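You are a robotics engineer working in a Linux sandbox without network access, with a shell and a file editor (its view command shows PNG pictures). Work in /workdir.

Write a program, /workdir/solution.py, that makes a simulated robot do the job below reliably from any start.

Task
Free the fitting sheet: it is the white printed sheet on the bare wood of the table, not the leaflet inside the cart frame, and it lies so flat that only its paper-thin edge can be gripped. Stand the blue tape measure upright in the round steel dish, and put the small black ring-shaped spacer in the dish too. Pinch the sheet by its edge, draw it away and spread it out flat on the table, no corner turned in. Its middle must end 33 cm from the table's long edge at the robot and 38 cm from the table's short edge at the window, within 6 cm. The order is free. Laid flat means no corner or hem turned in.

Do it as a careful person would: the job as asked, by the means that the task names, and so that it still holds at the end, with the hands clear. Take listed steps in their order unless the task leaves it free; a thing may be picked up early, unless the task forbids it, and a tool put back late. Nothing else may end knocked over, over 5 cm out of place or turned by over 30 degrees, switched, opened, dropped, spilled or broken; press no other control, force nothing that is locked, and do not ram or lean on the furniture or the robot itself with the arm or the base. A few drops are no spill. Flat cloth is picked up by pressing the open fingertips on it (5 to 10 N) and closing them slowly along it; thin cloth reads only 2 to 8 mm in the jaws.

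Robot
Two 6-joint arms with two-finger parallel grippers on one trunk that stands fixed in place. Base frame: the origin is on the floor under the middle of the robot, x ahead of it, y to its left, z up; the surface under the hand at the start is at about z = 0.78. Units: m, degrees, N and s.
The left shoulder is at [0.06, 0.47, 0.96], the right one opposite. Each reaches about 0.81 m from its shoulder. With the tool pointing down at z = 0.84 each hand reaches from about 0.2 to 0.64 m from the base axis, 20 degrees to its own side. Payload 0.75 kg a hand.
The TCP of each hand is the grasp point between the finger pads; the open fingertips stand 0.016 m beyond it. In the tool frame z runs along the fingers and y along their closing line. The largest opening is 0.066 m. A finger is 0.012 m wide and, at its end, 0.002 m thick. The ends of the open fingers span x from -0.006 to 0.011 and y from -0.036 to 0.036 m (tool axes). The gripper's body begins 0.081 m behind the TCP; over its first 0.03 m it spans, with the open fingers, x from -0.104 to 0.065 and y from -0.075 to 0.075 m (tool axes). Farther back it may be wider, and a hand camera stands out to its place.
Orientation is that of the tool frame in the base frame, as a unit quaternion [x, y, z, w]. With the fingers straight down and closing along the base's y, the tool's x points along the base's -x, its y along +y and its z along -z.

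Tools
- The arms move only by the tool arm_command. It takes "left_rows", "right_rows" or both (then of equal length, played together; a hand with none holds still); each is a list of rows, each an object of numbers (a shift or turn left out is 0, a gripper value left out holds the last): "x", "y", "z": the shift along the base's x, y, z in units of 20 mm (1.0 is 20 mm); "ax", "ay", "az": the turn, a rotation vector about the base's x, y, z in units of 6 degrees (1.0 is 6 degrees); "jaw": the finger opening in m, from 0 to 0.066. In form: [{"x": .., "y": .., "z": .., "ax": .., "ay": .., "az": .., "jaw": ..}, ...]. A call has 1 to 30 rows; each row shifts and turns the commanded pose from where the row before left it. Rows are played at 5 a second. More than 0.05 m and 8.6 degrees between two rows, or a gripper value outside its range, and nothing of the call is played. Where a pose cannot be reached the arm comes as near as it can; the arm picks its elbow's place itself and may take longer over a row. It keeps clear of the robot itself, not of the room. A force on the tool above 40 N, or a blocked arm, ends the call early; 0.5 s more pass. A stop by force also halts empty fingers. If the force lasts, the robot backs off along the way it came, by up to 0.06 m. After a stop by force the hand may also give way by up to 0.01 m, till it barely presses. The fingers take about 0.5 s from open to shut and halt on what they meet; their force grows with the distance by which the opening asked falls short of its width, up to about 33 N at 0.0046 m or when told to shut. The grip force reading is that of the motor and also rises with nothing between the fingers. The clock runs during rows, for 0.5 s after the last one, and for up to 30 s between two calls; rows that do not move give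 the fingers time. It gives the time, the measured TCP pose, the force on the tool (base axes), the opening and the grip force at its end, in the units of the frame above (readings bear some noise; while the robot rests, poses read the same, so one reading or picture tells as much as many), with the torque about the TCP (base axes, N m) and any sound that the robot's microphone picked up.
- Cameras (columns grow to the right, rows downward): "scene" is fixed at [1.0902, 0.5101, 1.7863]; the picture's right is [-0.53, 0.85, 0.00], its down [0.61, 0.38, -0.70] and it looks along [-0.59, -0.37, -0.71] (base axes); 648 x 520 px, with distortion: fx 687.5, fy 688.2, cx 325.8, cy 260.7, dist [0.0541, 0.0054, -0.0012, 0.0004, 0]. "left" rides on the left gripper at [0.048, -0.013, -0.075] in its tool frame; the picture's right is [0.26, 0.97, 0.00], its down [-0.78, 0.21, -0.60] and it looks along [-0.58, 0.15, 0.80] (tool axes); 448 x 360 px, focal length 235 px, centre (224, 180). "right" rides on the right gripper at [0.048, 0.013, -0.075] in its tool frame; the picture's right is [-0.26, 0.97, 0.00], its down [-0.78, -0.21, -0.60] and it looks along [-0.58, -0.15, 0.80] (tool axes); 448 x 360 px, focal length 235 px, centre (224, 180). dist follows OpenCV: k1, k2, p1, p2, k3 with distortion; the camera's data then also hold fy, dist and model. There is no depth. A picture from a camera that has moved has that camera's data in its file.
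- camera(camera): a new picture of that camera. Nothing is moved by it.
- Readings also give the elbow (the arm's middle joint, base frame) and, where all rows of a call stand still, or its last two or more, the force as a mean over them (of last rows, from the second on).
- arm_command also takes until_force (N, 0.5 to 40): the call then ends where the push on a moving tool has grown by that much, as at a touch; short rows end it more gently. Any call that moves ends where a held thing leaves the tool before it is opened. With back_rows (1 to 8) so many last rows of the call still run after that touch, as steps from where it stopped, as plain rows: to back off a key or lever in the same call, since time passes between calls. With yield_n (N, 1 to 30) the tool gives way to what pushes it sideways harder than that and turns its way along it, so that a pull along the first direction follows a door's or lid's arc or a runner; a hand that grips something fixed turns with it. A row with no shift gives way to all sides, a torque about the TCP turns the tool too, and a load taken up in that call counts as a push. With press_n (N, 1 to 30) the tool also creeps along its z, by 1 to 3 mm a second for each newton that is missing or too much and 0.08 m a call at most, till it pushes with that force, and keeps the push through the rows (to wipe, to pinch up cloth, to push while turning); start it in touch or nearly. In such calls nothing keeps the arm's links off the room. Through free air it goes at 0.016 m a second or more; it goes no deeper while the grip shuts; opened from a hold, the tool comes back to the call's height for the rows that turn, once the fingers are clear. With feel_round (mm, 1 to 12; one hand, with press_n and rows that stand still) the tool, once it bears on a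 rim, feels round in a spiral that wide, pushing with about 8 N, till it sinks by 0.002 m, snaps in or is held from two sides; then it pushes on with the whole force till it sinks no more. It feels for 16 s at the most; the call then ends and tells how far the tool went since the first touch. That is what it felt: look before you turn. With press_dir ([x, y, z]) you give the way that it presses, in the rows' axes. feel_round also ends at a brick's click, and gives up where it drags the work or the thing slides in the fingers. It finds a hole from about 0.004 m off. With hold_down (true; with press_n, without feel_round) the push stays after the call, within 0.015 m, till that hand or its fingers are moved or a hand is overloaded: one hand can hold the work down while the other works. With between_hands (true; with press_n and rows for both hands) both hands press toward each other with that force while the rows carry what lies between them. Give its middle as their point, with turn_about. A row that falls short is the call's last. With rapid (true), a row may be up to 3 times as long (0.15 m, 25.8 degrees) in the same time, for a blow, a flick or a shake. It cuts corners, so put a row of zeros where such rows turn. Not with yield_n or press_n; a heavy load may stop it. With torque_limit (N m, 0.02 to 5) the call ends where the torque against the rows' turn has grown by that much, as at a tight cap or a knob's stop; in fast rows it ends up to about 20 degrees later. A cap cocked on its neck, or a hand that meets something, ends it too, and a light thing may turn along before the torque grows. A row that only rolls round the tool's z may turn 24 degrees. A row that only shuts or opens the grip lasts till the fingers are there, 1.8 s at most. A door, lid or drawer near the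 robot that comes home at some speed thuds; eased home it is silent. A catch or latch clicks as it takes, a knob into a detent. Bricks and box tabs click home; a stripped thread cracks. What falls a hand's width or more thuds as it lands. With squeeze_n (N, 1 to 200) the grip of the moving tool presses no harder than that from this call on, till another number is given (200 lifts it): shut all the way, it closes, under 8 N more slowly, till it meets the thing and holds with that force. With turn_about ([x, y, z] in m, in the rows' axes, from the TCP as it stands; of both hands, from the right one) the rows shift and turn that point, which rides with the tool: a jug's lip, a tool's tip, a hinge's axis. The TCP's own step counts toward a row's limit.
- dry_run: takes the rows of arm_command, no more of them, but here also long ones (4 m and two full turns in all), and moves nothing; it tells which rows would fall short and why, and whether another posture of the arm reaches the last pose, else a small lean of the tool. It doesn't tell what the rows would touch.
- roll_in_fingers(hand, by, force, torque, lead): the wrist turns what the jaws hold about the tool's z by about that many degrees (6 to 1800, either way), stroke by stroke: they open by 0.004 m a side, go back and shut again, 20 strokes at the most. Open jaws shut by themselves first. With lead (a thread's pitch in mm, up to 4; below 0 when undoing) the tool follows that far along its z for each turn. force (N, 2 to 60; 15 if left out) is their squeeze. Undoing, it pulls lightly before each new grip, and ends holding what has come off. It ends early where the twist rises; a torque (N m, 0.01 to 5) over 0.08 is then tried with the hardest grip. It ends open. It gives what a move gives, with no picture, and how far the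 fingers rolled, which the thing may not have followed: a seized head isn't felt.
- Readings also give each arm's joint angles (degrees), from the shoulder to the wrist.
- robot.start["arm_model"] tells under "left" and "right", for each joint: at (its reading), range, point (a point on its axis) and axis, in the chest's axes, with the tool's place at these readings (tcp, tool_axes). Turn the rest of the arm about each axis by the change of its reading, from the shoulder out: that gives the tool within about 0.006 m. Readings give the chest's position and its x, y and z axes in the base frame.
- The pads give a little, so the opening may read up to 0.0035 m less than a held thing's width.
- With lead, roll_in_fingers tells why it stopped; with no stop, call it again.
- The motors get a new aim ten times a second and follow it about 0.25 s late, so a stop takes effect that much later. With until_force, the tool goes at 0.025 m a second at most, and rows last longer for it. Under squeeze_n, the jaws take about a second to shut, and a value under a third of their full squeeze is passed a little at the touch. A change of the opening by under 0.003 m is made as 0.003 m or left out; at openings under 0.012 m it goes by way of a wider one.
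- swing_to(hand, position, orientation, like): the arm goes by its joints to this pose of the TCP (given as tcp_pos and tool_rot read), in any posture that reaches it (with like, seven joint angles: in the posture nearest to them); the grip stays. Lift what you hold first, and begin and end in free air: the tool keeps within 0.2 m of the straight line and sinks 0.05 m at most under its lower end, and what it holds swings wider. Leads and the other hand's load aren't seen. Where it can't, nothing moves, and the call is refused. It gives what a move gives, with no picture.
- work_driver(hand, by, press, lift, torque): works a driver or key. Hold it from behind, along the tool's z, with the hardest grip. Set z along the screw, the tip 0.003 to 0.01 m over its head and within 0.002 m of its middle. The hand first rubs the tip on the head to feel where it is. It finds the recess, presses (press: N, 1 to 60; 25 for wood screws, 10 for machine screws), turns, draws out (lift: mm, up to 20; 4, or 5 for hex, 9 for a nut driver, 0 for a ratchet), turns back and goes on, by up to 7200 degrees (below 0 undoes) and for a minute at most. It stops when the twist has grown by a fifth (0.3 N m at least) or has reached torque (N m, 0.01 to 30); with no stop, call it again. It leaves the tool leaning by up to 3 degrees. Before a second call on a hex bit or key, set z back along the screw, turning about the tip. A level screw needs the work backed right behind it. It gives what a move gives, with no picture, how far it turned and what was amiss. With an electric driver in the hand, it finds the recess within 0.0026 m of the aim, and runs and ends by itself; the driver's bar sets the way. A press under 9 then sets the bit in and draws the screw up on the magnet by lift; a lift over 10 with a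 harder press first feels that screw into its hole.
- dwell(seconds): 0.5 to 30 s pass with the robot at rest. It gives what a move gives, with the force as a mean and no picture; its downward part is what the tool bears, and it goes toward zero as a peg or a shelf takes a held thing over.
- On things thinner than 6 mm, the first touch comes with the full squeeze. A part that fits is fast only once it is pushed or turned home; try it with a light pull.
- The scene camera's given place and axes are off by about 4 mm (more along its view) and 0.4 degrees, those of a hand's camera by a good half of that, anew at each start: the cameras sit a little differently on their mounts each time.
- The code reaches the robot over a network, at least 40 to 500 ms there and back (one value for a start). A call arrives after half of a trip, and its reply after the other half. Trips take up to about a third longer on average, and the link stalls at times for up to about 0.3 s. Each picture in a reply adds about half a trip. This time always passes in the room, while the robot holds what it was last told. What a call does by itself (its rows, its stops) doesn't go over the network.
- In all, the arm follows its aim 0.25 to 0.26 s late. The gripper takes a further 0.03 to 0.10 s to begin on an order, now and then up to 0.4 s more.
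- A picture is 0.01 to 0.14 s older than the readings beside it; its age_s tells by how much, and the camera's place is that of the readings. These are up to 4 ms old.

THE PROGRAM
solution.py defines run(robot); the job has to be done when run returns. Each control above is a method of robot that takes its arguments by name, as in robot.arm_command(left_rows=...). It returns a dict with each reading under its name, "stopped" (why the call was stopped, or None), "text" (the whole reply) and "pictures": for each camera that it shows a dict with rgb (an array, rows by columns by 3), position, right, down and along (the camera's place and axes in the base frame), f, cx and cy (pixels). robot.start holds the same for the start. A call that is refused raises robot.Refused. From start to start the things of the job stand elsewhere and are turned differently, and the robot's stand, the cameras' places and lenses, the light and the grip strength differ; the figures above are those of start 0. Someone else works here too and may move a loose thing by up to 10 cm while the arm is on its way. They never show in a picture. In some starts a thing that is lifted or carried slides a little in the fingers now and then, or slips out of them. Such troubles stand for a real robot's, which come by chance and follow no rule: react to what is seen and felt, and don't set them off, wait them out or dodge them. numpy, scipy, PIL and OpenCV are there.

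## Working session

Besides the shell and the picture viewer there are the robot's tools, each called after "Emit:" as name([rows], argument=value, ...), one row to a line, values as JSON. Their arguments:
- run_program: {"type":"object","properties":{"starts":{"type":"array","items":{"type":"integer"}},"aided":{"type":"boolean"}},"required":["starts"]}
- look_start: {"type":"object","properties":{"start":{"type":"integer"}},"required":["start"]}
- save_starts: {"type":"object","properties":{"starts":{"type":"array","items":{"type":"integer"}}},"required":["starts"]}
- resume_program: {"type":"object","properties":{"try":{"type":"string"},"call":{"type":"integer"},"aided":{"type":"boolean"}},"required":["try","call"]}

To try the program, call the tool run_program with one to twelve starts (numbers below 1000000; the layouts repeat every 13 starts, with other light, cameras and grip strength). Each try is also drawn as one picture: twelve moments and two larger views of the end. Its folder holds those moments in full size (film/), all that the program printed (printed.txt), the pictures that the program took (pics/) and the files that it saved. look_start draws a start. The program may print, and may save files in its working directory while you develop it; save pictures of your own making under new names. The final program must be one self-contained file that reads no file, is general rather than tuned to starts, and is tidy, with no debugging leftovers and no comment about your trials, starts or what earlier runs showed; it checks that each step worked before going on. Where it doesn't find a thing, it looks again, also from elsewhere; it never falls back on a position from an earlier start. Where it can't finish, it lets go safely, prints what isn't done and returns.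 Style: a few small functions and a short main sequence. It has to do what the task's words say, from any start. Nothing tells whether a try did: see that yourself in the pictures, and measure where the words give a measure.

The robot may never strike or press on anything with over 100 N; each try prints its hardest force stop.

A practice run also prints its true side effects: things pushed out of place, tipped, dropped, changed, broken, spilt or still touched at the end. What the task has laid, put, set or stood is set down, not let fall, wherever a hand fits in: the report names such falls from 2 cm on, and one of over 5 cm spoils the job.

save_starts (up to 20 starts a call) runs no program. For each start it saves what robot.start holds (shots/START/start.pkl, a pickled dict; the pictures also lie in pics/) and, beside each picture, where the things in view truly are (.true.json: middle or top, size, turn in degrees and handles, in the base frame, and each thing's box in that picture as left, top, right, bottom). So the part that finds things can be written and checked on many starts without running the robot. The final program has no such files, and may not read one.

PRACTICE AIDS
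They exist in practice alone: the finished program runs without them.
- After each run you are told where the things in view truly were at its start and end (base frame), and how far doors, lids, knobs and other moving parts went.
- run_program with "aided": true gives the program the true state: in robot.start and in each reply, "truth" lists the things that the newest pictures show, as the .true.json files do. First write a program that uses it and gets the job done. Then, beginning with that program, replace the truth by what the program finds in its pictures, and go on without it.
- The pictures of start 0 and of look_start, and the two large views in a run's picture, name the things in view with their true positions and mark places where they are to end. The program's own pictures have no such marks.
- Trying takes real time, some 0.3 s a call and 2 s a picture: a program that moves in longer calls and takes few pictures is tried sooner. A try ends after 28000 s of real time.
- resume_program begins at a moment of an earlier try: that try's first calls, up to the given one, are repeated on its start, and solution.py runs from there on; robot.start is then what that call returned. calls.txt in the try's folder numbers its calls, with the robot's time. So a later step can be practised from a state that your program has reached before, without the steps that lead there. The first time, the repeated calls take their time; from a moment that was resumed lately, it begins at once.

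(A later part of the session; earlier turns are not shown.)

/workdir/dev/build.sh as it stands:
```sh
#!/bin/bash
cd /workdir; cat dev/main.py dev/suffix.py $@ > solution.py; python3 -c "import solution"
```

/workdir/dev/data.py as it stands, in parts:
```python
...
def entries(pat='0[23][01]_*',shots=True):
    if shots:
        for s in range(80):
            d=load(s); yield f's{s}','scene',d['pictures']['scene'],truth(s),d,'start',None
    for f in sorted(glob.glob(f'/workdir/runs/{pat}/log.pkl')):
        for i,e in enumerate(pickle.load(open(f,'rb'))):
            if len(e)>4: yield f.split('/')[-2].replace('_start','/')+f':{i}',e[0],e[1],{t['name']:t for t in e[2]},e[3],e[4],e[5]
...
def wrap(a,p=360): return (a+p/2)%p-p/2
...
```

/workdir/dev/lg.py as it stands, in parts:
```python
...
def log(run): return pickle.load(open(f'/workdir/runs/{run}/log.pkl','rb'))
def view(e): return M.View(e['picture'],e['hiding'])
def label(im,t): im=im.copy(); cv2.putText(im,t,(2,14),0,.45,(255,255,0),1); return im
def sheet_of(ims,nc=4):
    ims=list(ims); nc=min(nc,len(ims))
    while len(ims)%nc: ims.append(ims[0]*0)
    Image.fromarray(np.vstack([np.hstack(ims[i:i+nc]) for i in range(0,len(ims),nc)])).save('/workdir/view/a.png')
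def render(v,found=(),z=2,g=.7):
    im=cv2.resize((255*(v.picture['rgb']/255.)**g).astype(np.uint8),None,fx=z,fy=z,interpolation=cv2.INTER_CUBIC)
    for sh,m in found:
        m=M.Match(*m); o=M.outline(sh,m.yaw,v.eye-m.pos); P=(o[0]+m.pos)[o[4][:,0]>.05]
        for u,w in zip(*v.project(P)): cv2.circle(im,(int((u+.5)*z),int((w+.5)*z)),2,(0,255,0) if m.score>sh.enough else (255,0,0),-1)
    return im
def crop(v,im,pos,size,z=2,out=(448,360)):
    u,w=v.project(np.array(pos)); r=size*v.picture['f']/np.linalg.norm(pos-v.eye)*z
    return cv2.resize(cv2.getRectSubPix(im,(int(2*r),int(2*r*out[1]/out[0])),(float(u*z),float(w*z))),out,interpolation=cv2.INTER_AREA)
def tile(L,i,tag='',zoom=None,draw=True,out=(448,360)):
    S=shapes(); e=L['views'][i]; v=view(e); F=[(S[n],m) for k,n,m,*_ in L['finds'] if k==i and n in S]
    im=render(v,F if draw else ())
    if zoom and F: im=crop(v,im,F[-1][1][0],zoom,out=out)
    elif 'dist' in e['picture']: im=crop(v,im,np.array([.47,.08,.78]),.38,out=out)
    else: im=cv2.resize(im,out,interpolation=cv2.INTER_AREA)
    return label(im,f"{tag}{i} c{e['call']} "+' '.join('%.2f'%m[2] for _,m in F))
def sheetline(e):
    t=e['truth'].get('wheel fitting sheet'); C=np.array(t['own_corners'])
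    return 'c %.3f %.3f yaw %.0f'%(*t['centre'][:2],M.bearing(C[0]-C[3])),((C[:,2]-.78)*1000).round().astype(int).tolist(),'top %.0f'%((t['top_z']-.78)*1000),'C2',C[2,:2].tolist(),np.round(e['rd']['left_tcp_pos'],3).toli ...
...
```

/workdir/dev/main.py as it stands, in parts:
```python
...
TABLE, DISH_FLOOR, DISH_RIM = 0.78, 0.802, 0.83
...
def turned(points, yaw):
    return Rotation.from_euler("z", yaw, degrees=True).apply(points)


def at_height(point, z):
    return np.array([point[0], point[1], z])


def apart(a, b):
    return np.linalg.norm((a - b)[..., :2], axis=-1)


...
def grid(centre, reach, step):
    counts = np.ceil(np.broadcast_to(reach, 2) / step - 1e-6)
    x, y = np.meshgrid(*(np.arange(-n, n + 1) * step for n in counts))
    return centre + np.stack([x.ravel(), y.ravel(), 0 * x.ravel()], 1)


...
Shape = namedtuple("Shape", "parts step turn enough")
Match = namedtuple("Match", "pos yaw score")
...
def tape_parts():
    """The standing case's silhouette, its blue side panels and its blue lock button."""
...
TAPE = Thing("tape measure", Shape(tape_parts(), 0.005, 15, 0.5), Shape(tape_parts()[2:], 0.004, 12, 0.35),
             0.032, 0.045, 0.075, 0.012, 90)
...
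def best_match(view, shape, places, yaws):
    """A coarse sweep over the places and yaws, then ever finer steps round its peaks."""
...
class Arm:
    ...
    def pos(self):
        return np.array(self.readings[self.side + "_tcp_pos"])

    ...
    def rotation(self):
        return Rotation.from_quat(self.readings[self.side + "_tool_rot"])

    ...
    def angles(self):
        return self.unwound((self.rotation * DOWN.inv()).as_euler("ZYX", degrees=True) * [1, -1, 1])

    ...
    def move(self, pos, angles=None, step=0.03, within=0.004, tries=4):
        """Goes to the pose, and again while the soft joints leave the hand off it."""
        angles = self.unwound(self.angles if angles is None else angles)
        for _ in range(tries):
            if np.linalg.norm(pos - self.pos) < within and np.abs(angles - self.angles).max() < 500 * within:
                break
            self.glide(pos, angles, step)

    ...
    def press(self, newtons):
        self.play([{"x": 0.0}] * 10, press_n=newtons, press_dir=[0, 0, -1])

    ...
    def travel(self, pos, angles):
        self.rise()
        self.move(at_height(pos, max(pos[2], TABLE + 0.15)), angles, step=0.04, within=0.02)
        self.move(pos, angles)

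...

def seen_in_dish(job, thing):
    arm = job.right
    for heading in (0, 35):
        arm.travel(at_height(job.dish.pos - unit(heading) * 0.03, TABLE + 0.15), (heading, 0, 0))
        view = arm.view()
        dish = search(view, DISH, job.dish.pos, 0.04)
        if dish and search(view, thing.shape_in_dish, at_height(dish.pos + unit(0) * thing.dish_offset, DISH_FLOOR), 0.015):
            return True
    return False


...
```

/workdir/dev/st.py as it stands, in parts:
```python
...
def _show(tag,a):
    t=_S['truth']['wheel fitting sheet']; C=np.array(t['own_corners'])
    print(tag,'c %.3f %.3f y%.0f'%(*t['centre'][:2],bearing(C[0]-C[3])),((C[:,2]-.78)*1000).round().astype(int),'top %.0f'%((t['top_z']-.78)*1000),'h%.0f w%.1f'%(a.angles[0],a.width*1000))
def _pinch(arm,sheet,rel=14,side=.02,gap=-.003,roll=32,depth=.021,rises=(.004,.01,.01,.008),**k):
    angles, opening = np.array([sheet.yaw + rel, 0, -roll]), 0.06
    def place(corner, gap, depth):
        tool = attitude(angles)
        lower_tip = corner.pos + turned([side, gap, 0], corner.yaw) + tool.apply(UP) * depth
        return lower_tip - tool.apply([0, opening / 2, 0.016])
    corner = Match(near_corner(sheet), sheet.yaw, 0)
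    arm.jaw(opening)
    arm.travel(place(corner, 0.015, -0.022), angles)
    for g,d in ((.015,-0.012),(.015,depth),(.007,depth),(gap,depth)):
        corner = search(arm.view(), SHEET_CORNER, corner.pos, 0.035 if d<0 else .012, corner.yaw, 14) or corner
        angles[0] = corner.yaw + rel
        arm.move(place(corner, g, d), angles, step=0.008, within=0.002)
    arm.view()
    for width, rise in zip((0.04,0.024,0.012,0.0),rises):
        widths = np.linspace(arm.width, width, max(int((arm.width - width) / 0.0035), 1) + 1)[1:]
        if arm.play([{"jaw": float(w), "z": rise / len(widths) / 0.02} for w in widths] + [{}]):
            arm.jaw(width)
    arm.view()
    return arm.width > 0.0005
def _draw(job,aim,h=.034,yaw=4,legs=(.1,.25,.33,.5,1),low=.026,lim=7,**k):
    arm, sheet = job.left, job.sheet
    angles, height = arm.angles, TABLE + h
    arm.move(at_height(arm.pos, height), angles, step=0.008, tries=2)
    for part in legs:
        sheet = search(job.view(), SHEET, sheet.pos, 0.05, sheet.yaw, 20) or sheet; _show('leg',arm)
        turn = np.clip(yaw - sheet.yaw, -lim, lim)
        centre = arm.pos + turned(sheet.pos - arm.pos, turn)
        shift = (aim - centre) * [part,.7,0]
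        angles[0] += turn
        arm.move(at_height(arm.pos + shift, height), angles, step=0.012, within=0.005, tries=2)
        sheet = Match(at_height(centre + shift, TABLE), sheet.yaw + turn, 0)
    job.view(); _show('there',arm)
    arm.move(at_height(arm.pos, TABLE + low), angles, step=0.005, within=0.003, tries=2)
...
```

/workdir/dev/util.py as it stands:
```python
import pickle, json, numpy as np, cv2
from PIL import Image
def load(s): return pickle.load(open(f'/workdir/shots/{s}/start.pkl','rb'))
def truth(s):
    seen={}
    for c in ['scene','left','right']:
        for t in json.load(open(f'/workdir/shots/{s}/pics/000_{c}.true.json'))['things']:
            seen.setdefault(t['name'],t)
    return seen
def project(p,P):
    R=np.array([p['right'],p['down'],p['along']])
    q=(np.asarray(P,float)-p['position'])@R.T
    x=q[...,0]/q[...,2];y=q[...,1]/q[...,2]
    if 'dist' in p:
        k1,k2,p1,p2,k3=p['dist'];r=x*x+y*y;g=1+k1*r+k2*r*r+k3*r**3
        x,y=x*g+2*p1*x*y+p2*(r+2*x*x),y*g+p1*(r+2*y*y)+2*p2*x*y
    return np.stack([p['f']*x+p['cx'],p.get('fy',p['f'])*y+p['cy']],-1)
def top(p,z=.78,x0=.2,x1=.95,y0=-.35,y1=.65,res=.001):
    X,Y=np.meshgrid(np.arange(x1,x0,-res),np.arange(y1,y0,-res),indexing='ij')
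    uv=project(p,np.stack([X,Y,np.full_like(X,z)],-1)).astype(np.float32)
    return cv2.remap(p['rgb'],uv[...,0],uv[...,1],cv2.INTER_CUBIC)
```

View /workdir/view/a.png

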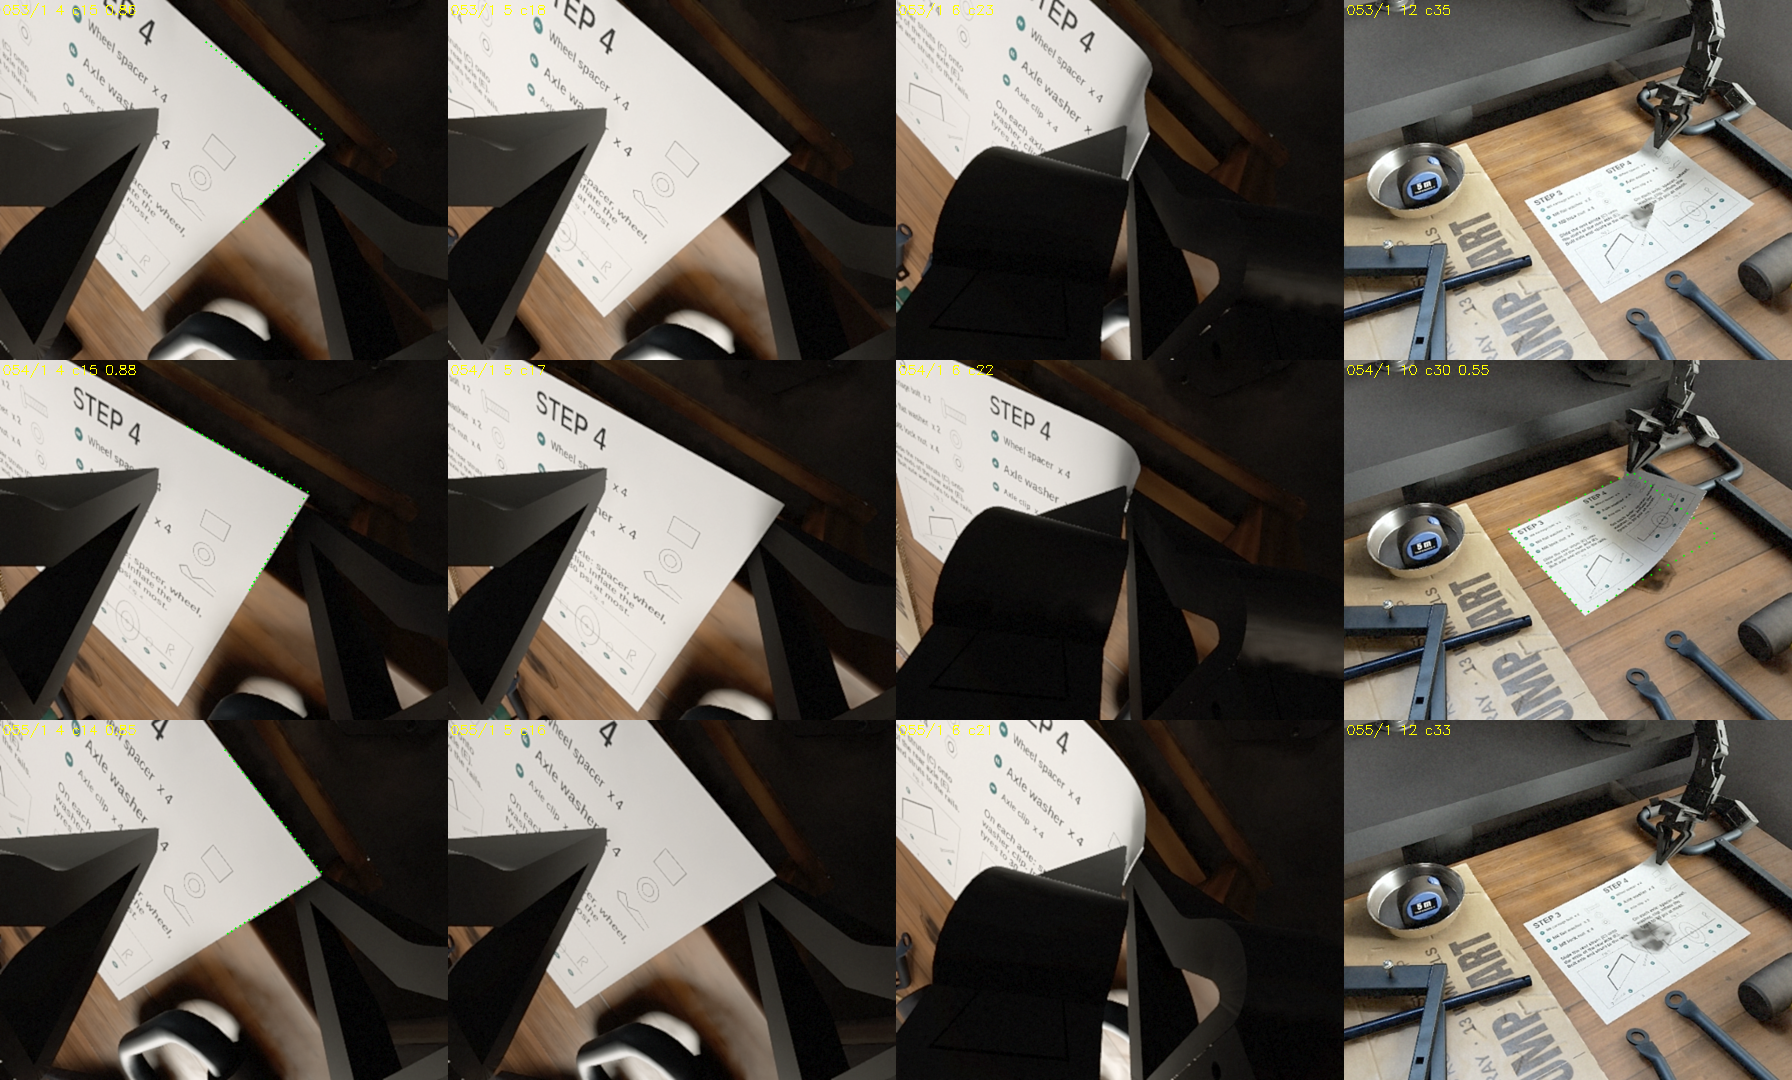

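```bash
cd /workdir; python3 - <<'E'
s=open('dev/st.py').read()
s=s.replace("""    arm.travel(place(corner, 0.015, -0.022), angles)
""","""    spot=Match(corner.pos+turned([.05,-.03,0],corner.yaw),corner.yaw,0)
    arm.travel(place(spot,0,-.015),angles); arm.press(3)
    tip=arm.pos+arm.rotation.apply([0,arm.width/2,.016]); print('touch %.1f'%((tip[2]-TABLE)*1000))
    corner=corner._replace(pos=at_height(corner.pos,tip[2]))
    arm.move(place(Match(at_height(spot.pos,tip[2]),spot.yaw,0),0,-.022),angles,tries=1)
    arm.move(place(corner, 0.015, -0.022), angles)
""")
s=s.replace("_show('leg',arm)","_show('leg',arm) if part in (.1,.33) else 0")
open('dev/st.py','w').write(s)
E
dev/build.sh dev/st.py; cat > dev/queue.txt <<'E'
rel=24,side=.016,depth=.019
rel=24,side=.016,depth=.019
rel=24,side=.016,depth=.019
rel=24,side=.016,depth=.019
rel=24,side=.016,depth=.019
E
```

```text
(no output)
```

Emit:
resume_program(try="052_start1", call=146, aided=true)

```text
start 1: the program ran to its end; ended at 221 s after 37 calls; force stops 0; side effects: none; picture: runs/056_start1/film.png
truly, at the start (base frame, m): tape measure middle [0.402, 0.086, 0.814], turned -147.0 degrees; parts dish top [0.38, -0.14, 0.802], turned 90.0 degrees; wheel spacer middle [0.484, 0.159, 0.791], turned -96.0 degrees; wheel fitting sheet middle [0.415, 0.135, 0.78], its own corners [[0.533, 0.001, 0.78], [0.513, 0.284, 0.78], [0.297, 0.269, 0.78], [0.317, -0.014, 0.78]], 100% lying open; assembly table right end top [0.61, 0.14, 0.78], turned 90.0 degrees; steel parts dish middle [0.38, -0.14, 0.809], turned 90.0 degrees; lock nut middle [0.512, -0.218, 0.849], turned 90.0 degrees
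truly, at the end (base frame, m): tape measure middle [0.401, -0.138, 0.836], turned 88.0 degrees; parts dish top [0.38, -0.14, 0.802], turned 90.0 degrees; wheel spacer middle [0.353, -0.141, 0.813], turned -177.0 degrees; wheel fitting sheet middle [0.399, 0.122, 0.78], its own corners [[0.494, -0.029, 0.78], [0.52, 0.253, 0.78], [0.305, 0.273, 0.78], [0.279, -0.01, 0.78]], 100% lying open; assembly table right end top [0.61, 0.14, 0.78], turned 90.0 degrees; steel parts dish middle [0.38, -0.14, 0.809], turned 90.0 degrees; lock nut middle [0.512, -0.218, 0.849], turned 90.0 degrees
VAR rel=24,side=.016,depth=.019
start c 0.360 0.143 y3 [ 0  0 -1  0] top 0 h-70 w0.0
touch 1.6
end c 0.399 0.122 y-5 [0 0 0 0] top 0 h-70 w20.1
 stops 0
```

Emit:
resume_program(try="052_start11", call=146, aided=true)

```text
start 11: the program ran to its end; ended at 249 s after 51 calls; force stops 2, the hardest at 40 N; side effects: none; picture: runs/057_start11/film.png
truly, at the start (base frame, m): tape measure middle [0.435, 0.221, 0.814], turned 177.0 degrees; parts dish top [0.38, -0.14, 0.802], turned 90.0 degrees; wheel spacer middle [0.332, 0.072, 0.791], turned 63.0 degrees; wheel fitting sheet middle [0.415, 0.135, 0.78], its own corners [[0.533, 0.001, 0.78], [0.513, 0.284, 0.78], [0.297, 0.269, 0.78], [0.317, -0.014, 0.78]], 100% lying open; assembly table right end top [0.61, 0.14, 0.78], turned 90.0 degrees; steel parts dish middle [0.38, -0.14, 0.809], turned 90.0 degrees; lock nut middle [0.513, -0.218, 0.849], turned 90.0 degrees
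truly, at the end (base frame, m): tape measure middle [0.398, -0.133, 0.836], turned 91.0 degrees; wheel fitting sheet middle [0.573, 0.147, 0.781], its own corners [[0.687, 0.01, 0.78], [0.675, 0.294, 0.783], [0.466, 0.279, 0.802], [0.471, 0.001, 0.78]], 100% lying open; assembly table right end top [0.61, 0.14, 0.78], turned 90.0 degrees; steel parts dish middle [0.38, -0.14, 0.809], turned 90.0 degrees; lock nut middle [0.513, -0.218, 0.849], turned 90.0 degrees
VAR rel=24,side=.016,depth=.019
start c 0.361 0.139 y5 [ 0  0 -1  0] top 0 h-70 w0.0
touch 7.4
leg c 0.401 0.159 y19 [ 0 24 32  0] top 32 h43 w1.6
leg c 0.459 0.142 y9 [ 0 25 26  0] top 26 h29 w1.6
there c 0.575 0.141 y1 [ 0 24 25  0] top 25 h20 w1.6
end c 0.573 0.147 y2 [ 0  3 22  0] top 22 h-71 w20.4
 stops 2
```

Emit:
resume_program(try="030_start4", call=131, aided=true)

```text
start 4: the program ran to its end; ended at 274 s after 65 calls; force stops 0; side effects: none; picture: runs/058_start4/film.png
truly, at the start (base frame, m): tape measure middle [0.485, 0.204, 0.814], turned 78.0 degrees; parts dish top [0.38, -0.09, 0.802], turned 90.0 degrees; wheel spacer middle [0.473, 0.061, 0.791], turned 145.0 degrees; wheel fitting sheet middle [0.415, 0.185, 0.78], its own corners [[0.533, 0.051, 0.78], [0.513, 0.334, 0.78], [0.297, 0.319, 0.78], [0.317, 0.036, 0.78]], 100% lying open; assembly table right end top [0.61, 0.19, 0.78], turned 90.0 degrees; steel parts dish middle [0.38, -0.09, 0.809], turned 90.0 degrees; lock nut middle [0.512, -0.168, 0.849], turned 90.0 degrees
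truly, at the end (base frame, m): tape measure middle [0.393, -0.089, 0.836], turned 89.0 degrees; parts dish top [0.38, -0.09, 0.802], turned 90.0 degrees; wheel spacer middle [0.341, -0.088, 0.813], turned 63.0 degrees; wheel fitting sheet middle [0.117, 0.167, 0.916], its own corners [[0.009, 0.078, 0.833], [0.226, 0.041, 0.969], [0.194, 0.232, 1.052], [-0.007, 0.285, 0.868]], 64% lying open; assembly table right end top [0.61, 0.19, 0.78], turned 90.0 degrees; steel parts dish middle [0.38, -0.09, 0.809], turned 90.0 degrees; lock nut middle [0.512, -0.168, 0.849], turned 90.0 degrees
VAR rel=24,side=.016,depth=.019
start c 0.364 0.187 y6 [ 0  0 -1  0] top 0 h-70 w0.0
touch 3.4
leg c 0.348 0.176 y7 [ 0 23 37  0] top 42 h34 w1.7
leg c 0.410 0.193 y4 [ 0 26 34  0] top 38 h31 w2.0
there c 0.567 0.200 y6 [ 7 35 31  0] top 35 h31 w2.2
end c 0.118 0.165 y-84 [ 53 192 272  88] top 272 h-71 w19.6
sli stops 0
```

Emit:
resume_program(try="030_start3", call=131, aided=true)

```text
start 3: the program ran to its end; ended at 240 s after 64 calls; force stops 0; side effects: none; picture: runs/059_start3/film.png
truly, at the start (base frame, m): tape measure middle [0.367, 0.205, 0.814], turned 169.0 degrees; parts dish top [0.38, -0.19, 0.802], turned 90.0 degrees; wheel spacer middle [0.479, 0.034, 0.791], turned 86.0 degrees; wheel fitting sheet middle [0.415, 0.085, 0.78], its own corners [[0.533, -0.049, 0.78], [0.513, 0.234, 0.78], [0.297, 0.219, 0.78], [0.317, -0.064, 0.78]], 100% lying open; assembly table right end top [0.61, 0.09, 0.78], turned 90.0 degrees; steel parts dish middle [0.38, -0.19, 0.809], turned 90.0 degrees; lock nut middle [0.513, -0.268, 0.849], turned 90.0 degrees; tow handle middle [0.762, 0.35, 0.793], turned 90.0 degrees
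truly, at the end (base frame, m): tape measure middle [0.395, -0.184, 0.836], turned 90.0 degrees; parts dish top [0.38, -0.19, 0.802], turned 90.0 degrees; wheel spacer middle [0.352, -0.189, 0.813], turned 24.0 degrees; wheel fitting sheet middle [0.55, 0.084, 0.78], its own corners [[0.638, -0.072, 0.78], [0.676, 0.21, 0.78], [0.463, 0.239, 0.78], [0.424, -0.042, 0.78]], 100% lying open; assembly table right end top [0.61, 0.09, 0.78], turned 90.0 degrees; steel parts dish middle [0.38, -0.19, 0.809], turned 90.0 degrees; lock nut middle [0.513, -0.268, 0.849], turned 90.0 degrees
VAR rel=24,side=.016,depth=.019
start c 0.361 0.098 y5 [ 0  0 -1  0] top 0 h-70 w0.0
touch 1.7
leg c 0.369 0.091 y11 [ 0  7 40  0] top 40 h34 w1.5
leg c 0.414 0.096 y-1 [ 0  7 38  0] top 38 h24 w1.5
there c 0.566 0.097 y-0 [ 0  7 38  0] top 38 h25 w1.5
end c 0.550 0.084 y-8 [0 0 0 0] top 0 h-71 w19.8
sli stops 0
```

Emit:
resume_program(try="030_start8", call=102, aided=true)

```text
start 8: the program ran to its end; ended at 248 s after 61 calls; force stops 0; side effects: none; picture: runs/060_start8/film.png
truly, at the start (base frame, m): tape measure middle [0.332, 0.044, 0.814], turned -81.0 degrees; parts dish top [0.38, -0.19, 0.802], turned 90.0 degrees; wheel spacer middle [0.429, 0.102, 0.791], turned 131.0 degrees; wheel fitting sheet middle [0.415, 0.085, 0.78], its own corners [[0.533, -0.049, 0.78], [0.513, 0.234, 0.78], [0.297, 0.219, 0.78], [0.317, -0.064, 0.78]], 100% lying open; assembly table right end top [0.61, 0.09, 0.78], turned 90.0 degrees; steel parts dish middle [0.38, -0.19, 0.809], turned 90.0 degrees; lock nut middle [0.512, -0.268, 0.849], turned 90.0 degrees
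truly, at the end (base frame, m): tape measure middle [0.396, -0.182, 0.836], turned -90.0 degrees; parts dish top [0.38, -0.19, 0.802], turned 90.0 degrees; wheel spacer middle [0.353, -0.195, 0.813], turned 58.0 degrees; wheel fitting sheet middle [0.576, 0.096, 0.783], its own corners [[0.703, -0.028, 0.78], [0.662, 0.252, 0.791], [0.461, 0.219, 0.804], [0.49, -0.059, 0.78]], 100% lying open; assembly table right end top [0.61, 0.09, 0.78], turned 90.0 degrees; steel parts dish middle [0.38, -0.19, 0.809], turned 90.0 degrees; lock nut middle [0.512, -0.268, 0.849], turned 90.0 degrees
VAR rel=24,side=.016,depth=.019
start c 0.353 0.084 y2 [ 0  0 -1 -1] top 0 h-70 w0.0
touch 3.0
leg c 0.369 0.085 y12 [ 1 13 39  0] top 39 h31 w1.6
leg c 0.424 0.096 y5 [ 0 19 31  1] top 31 h26 w1.6
there c 0.575 0.094 y4 [ 0 21 31  2] top 31 h22 w1.6
end c 0.576 0.096 y8 [ 0 11 24  0] top 24 h-70 w19.6
sli stops 0
```

```bash
cd /workdir; python3 - <<'E'
import sys; sys.path.insert(0,'/workdir/dev')
from lg import *
ims=[]
for r in ('056_start1','057_start11','058_start4','059_start3','060_start8'):
    L=log(r); I=[i for i,e in enumerate(L['views']) if 'dist' not in e['picture']]
    for i in I[-4:]:
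        ims.append(tile(L,i,r[4:]+' ',out=(400,321))); print(r,i,*sheetline(L['views'][i]))
sheet_of(ims)
E
grep -B2 -A2 STOP runs/057_start11/events.txt
```

```text
056_start1 3 c 0.358 0.146 yaw 4 [0, 0, -1, 0] top 0 C2 [0.24, 0.281] [0.266, 0.275, 0.794] 0.0597
056_start1 4 c 0.358 0.146 yaw 4 [0, 0, -1, 0] top 0 C2 [0.24, 0.281] [0.262, 0.268, 0.794] 0.0597
056_start1 5 c 0.357 0.141 yaw 7 [0, 0, -2, 0] top 0 C2 [0.233, 0.269] [0.264, 0.256, 0.796] 0.0597
056_start1 6 c 0.399 0.122 yaw -5 [0, 0, 0, 0] top 0 C2 [0.305, 0.273] [0.261, 0.257, 0.822] 0.0
057_start11 3 c 0.360 0.139 yaw 5 [0, 0, -1, 0] top 0 C2 [0.24, 0.271] [0.285, 0.258, 0.8] 0.06
057_start11 4 c 0.360 0.139 yaw 5 [0, 0, -1, 0] top 0 C2 [0.24, 0.271] [0.29, 0.252, 0.8] 0.06
057_start11 5 c 0.373 0.123 yaw 6 [0, 0, -1, 0] top 0 C2 [0.251, 0.253] [0.292, 0.241, 0.8] 0.06
057_start11 6 c 0.400 0.159 yaw 19 [0, 24, 32, 0] top 32 C2 [0.262, 0.246] [0.287, 0.246, 0.818] 0.0016
058_start4 4 c 0.362 0.188 yaw 6 [0, 0, -1, 0] top 0 C2 [0.24, 0.318] [0.273, 0.328, 0.798] 0.0605
058_start4 5 c 0.365 0.183 yaw 8 [0, 0, -1, 0] top 0 C2 [0.239, 0.31] [0.268, 0.32, 0.795] 0.0605
058_start4 6 c 0.369 0.176 yaw 10 [0, 0, 6, 0] top 6 C2 [0.24, 0.298] [0.267, 0.301, 0.797] 0.0605
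058_start4 7 c 0.344 0.180 yaw 7 [0, 14, 43, -2] top 47 C2 [0.228, 0.295] [0.264, 0.301, 0.822] 0.0017
059_start3 4 c 0.358 0.101 yaw 6 [0, 0, -2, 0] top 0 C2 [0.236, 0.231] [0.259, 0.221, 0.795] 0.0594
059_start3 5 c 0.358 0.101 yaw 6 [0, 0, -2, 0] top 0 C2 [0.236, 0.231] [0.259, 0.216, 0.794] 0.0594
059_start3 6 c 0.362 0.094 yaw 8 [0, 0, 1, 0] top 1 C2 [0.235, 0.219] [0.261, 0.205, 0.797] 0.0594
059_start3 7 c 0.366 0.093 yaw 10 [0, 5, 42, 0] top 42 C2 [0.243, 0.2] [0.259, 0.206, 0.819] 0.0015
060_start8 4 c 0.350 0.091 yaw 2 [0, 0, -2, -1] top 0 C2 [0.238, 0.23] [0.265, 0.222, 0.796] 0.06
060_start8 5 c 0.350 0.090 yaw 2 [0, 0, -1, -1] top 0 C2 [0.237, 0.229] [0.268, 0.216, 0.797] 0.06
060_start8 6 c 0.353 0.083 yaw 5 [0, 0, -1, -1] top 0 C2 [0.234, 0.216] [0.266, 0.204, 0.796] 0.06
060_start8 7 c 0.364 0.087 yaw 11 [0, 12, 38, 0] top 38 C2 [0.241, 0.192] [0.263, 0.206, 0.818] 0.0016
17 211 see 3 SHEET_CORNER [0.26, 0.26] 19 0.89 
19 213 see 4 SHEET_CORNER [0.257, 0.257] 20 0.85 
21 215 STOP  after the stop); the commanded pose is now the measured one
25 219 STOP  after the stop); the commanded pose is now the measured one
31 225 see 7 SHEET [0.403, 0.161] 20 0.7 
34 229 see 8 SHEET [0.427, 0.16] 18 0.66 
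```

View /workdir/view/a.png

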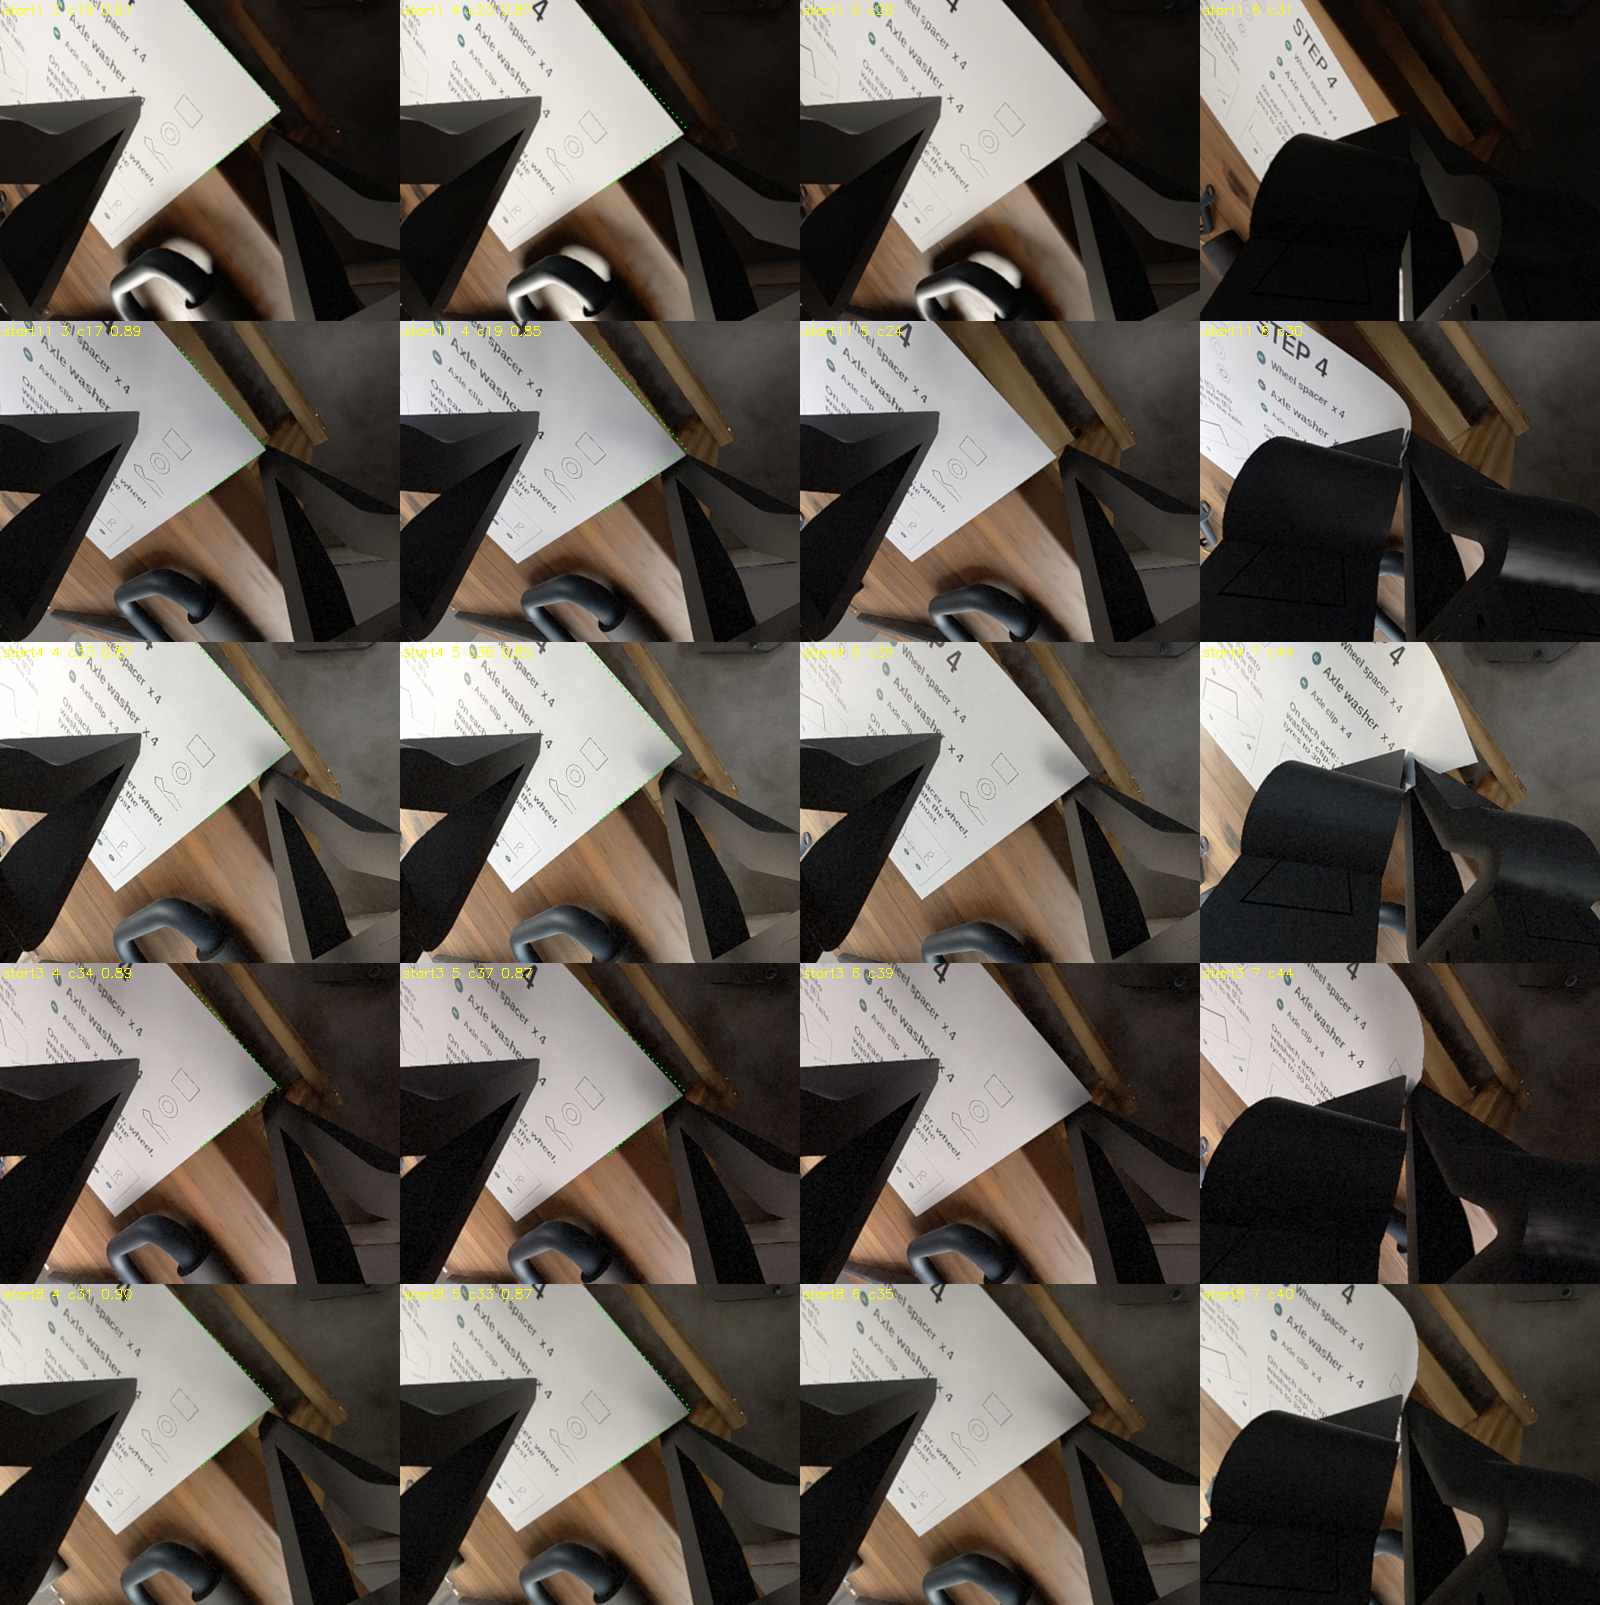

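View /workdir/runs/058_start4/film.png

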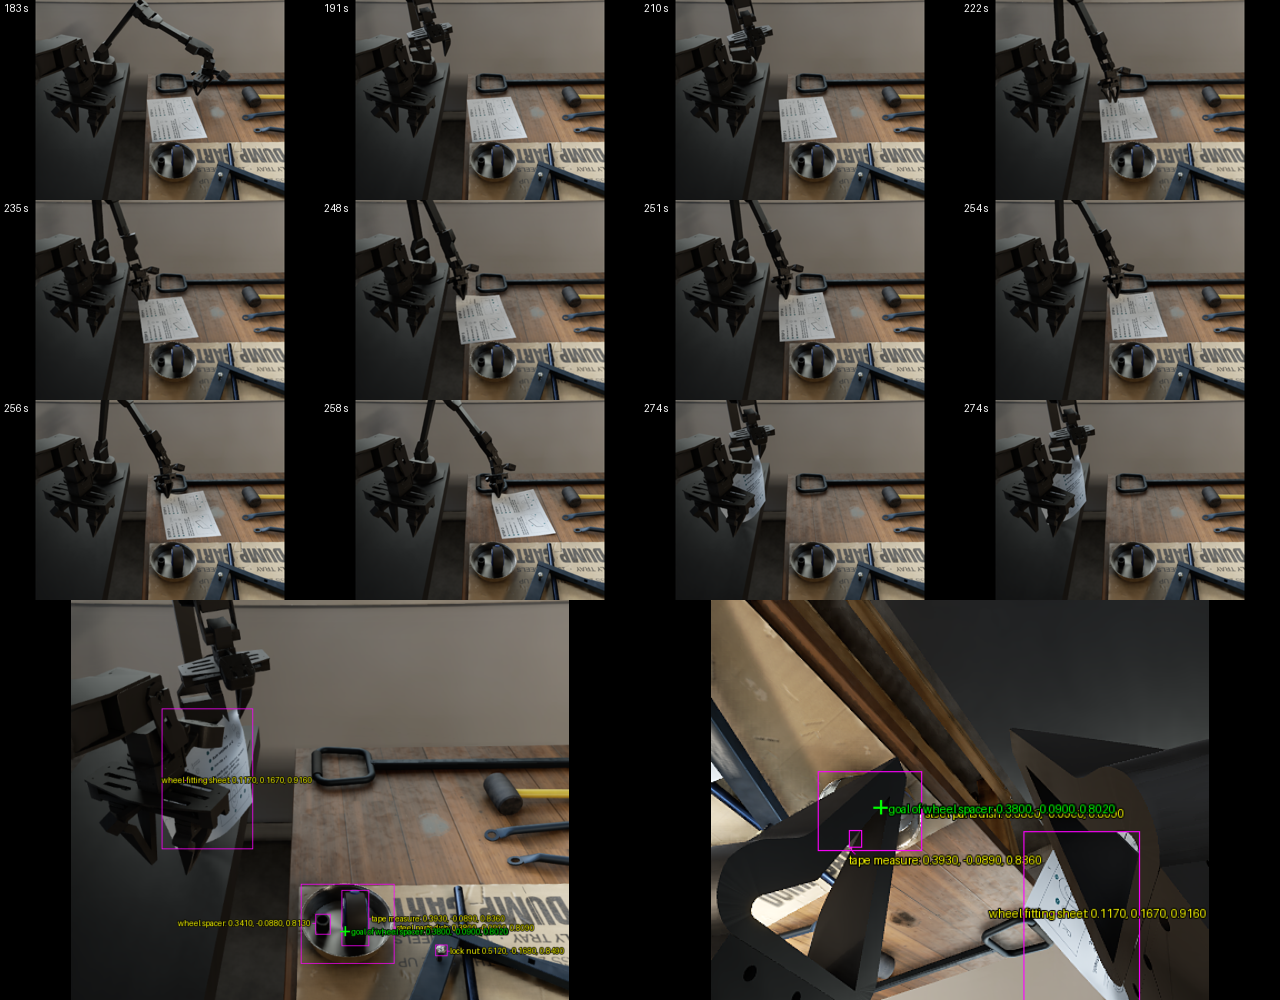

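```bash
cd /workdir; cat > dev/t11.py <<'E'
import sys; sys.path.insert(0,'/workdir/dev')
from lg import *
import data
ims=[]
def old():
    for name,cam,pic,T,rd,what,vis in data.entries('030_*',False):
        if cam=='right' and what=='steel parts dish' and rd['right_grip_width']>.028 and rd['right_grip_width']<.04:
            a=M.Arm(None,'right',rd); hid=[a.pos + a.rotation.apply((M.FINGER + [0, a.width / 2, 0]) * [1, side, 1]) for side in (1, -1)]
            hid.append(a.pos - M.UP*.045 + 1.2 * M.turned(M.TAPE.shape.parts[0].points, a.angles[0]))
            yield name,dict(picture=pic,hiding=hid,truth=T,rd=rd)
def new():
    for r in sys.argv[1:]:
        for i,e in enumerate(log(r)['views']):
            if e['by']=='put_in_dish' and 'dist' not in e['picture'] and e['rd']['right_grip_width']>.028: yield r[1:]+str(i),e
for name,e in [*old(),*new()]:
    v=view(e); T=e['truth']; d=np.array([*T['steel parts dish']['centre'][:2],.78]); tcp=np.array(e['rd']['right_tcp_pos']); rel=d-np.array(T['tape measure']['centre'])
    R=[M.best_match(v,M.DISH,M.grid(d+[0,0,dz],.03,.006),[0]) for dz in np.arange(-.012,.0181,.006)]
    m=max(R,key=lambda m:m.score)
    print(name,' '.join('%.2f'%q.score for q in R),'dz %.0f'%((m.pos[2]-.78)*1000),'err',((m.pos-tcp-rel)[:2]*1000).round(),'err0',((R[2].pos-tcp-rel)[:2]*1000).round(),'truez %.0f'%((T['tape measure']['foot_top_z'][0]+.045-tcp[2])*1000))
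    ims.append(label(cv2.resize(render(v,[(M.DISH,m)]),(448,360),interpolation=cv2.INTER_AREA),name))
sheet_of(ims)
E
python3 dev/t11.py 052_start1 052_start11
```

```text
030/11:9 0.25 0.26 0.31 0.24 0.21 0.21 dz 0 err [ 1. 12.] err0 [ 1. 12.] truez -2
030/3:5 0.23 0.26 0.24 0.23 0.24 0.23 dz -6 err [ 19. -31.] err0 [34. 40.] truez -1
030/4:5 0.25 0.27 0.31 0.25 0.24 0.28 dz 0 err [3. 3.] err0 [3. 3.] truez 0
030/5:5 0.28 0.26 0.30 0.31 0.23 0.23 dz 6 err [ -3. -12.] err0 [-1. -5.] truez -2
030/8:3 0.25 0.25 0.30 0.28 0.25 0.24 dz 0 err [2. 8.] err0 [2. 8.] truez -1
030/9:5 0.26 0.25 0.28 0.27 0.28 0.27 dz 0 err [7. 4.] err0 [7. 4.] truez -1
52_start112 0.24 0.24 0.25 0.31 0.24 0.29 dz 6 err [-2.  5.] err0 [-6.  9.] truez 2
52_start1121 0.23 0.25 0.29 0.22 0.23 0.20 dz 0 err [0. 3.] err0 [0. 3.] truez 0
```

View /workdir/view/a.png

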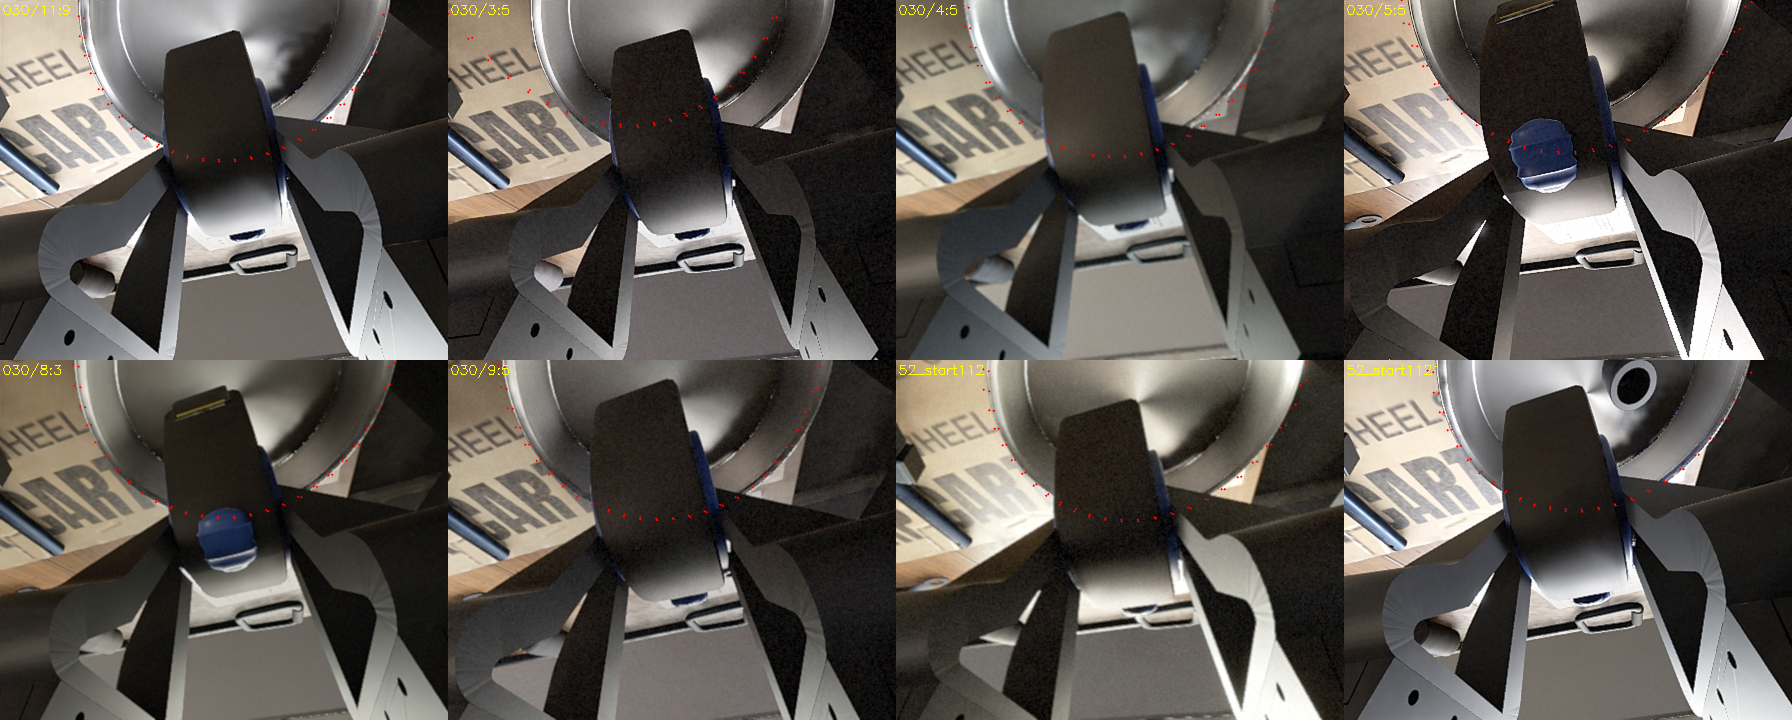

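```bash
cd /workdir; cat > dev/t12.py <<'E'
import sys; sys.path.insert(0,'/workdir/dev')
from lg import *
import data
def old():
    for name,cam,pic,T,rd,what,vis in data.entries('030_*',False):
        if cam=='right' and rd['right_tcp_pos'][2]>.92 and rd['right_tcp_pos'][1]<-.05:
            a=M.Arm(None,'right',rd); hid=[a.pos + a.rotation.apply((M.FINGER + [0, a.width / 2, 0]) * [1, side, 1]) for side in (1, -1)]
            yield name,dict(picture=pic,hiding=hid,truth=T,rd=rd)
def new():
    for r in sys.argv[1:]:
        for i,e in enumerate(log(r)['views']):
            if e['by']=='seen_in_dish' and 'dist' not in e['picture']: yield r[1:].replace('_start','/')+':%d'%i,e
P=M.tape_parts()
V={'lobes':M.Shape(P[2:6],.004,12,.3),'l+b':M.Shape(P[2:],.004,12,.3),'all':M.Shape(P[1:],.004,12,.3),'lobes2':M.Shape([p._replace(cue=np.array([-3,-1,4.])*1.5) for p in P[2:6]],.004,12,.3)}
ims=[]
for name,e in [*old(),*new()]:
    v=view(e); T=e['truth']; d=np.array([*T['steel parts dish']['centre'][:2],.78]); t=T['tape measure']
    dish=M.best_match(v,M.DISH,M.grid(d,.04,.006),[0]); pres=M.apart(np.array(t['centre']),d)<.04
    R={k:M.best_match(v,S,M.grid(dish.pos+[.012,0,.022],.016,.004),[78,90,102,258,270,282]) for k,S in V.items()}
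    print(name,'present' if pres else 'ABSENT ','dish %.2f'%dish.score,*['%s %.2f %3.0f %2.0f|'%(k,m.score,M.wrap(m.yaw-90,180),M.apart(m.pos-dish.pos,np.array(t['centre'])-d)*1000) for k,m in R.items()])
    ims.append(label(crop(v,render(v,[(V['l+b'],R['l+b'])]),dish.pos+[.012,0,.05],.06,out=(240,200)),name))
sheet_of(ims,7)
E
python3 dev/t12.py 052_start1 052_start11 052_start4
```

```text
030/0:20 ABSENT  dish 0.59 lobes 0.31  20 189| l+b 0.31  14 189| all 0.37  14 189| lobes2 0.42  20 190|
030/10:22 ABSENT  dish 0.51 lobes 0.46 -10 464| l+b 0.36 -10 464| all 0.34  10 467| lobes2 0.55 -10 464|
030/11:12 present dish 0.71 lobes 0.91   1  3| l+b 0.70   3  6| all 0.61  -1  1| lobes2 0.94   1  3|
030/11:18 present dish 0.67 lobes 0.73 -16  9| l+b 0.63 -16  9| all 0.52  -7  6| lobes2 0.75 -16  9|
030/3:8 present dish 0.72 lobes 0.92  -2  2| l+b 0.75  -4  8| all 0.72  -2  1| lobes2 0.95  -2  2|
030/3:16 present dish 0.68 lobes 0.84  -1  3| l+b 0.73  -4 10| all 0.61  -3  2| lobes2 0.87  -1  3|
030/4:8 present dish 0.62 lobes 0.91   1  3| l+b 0.79  -4  1| all 0.72  -5  1| lobes2 0.95   1  3|
030/4:16 present dish 0.61 lobes 0.91   0  4| l+b 0.80  -4  2| all 0.73  -4  2| lobes2 0.95   0  4|
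030/5:8 present dish 0.70 lobes 0.88   2  1| l+b 0.87   2  2| all 0.70   0  1| lobes2 0.93   2  1|
030/5:14 present dish 0.66 lobes 0.89   2  1| l+b 0.88   2  1| all 0.71   0  1| lobes2 0.93   2  1|
030/8:6 present dish 0.67 lobes 0.91   1  4| l+b 0.87  -1  5| all 0.72  -1  5| lobes2 0.94   1  4|
030/8:14 present dish 0.63 lobes 0.71  -8  1| l+b 0.78   2  5| all 0.63  -4  3| lobes2 0.74   2  9|
030/9:8 present dish 0.59 lobes 0.92   4  2| l+b 0.76   4  5| all 0.71  -1  3| lobes2 0.95   4  2|
030/9:16 present dish 0.58 lobes 0.81   4  2| l+b 0.68 -20 16| all 0.61   4  2| lobes2 0.83   4  2|
52/1:14 present dish 0.62 lobes 0.87   2  2| l+b 0.75  -2  2| all 0.66  -2  2| lobes2 0.92   2  2|
52/1:22 present dish 0.61 lobes 0.83   2  1| l+b 0.73  -2  2| all 0.61   6  2| lobes2 0.88   2  1|
52/11:10 ABSENT  dish 0.56 lobes 0.45   2 353| l+b 0.34   2 353| all 0.39  15 347| lobes2 0.51  -2 357|
52/11:23 present dish 0.69 lobes 0.81   3  4| l+b 0.65   2  5| all 0.55  -5  4| lobes2 0.84   3  4|
52/4:14 ABSENT  dish 0.55 lobes 0.40  23 318| l+b 0.37  22 318| all 0.33  23 287| lobes2 0.48  23 318|
```

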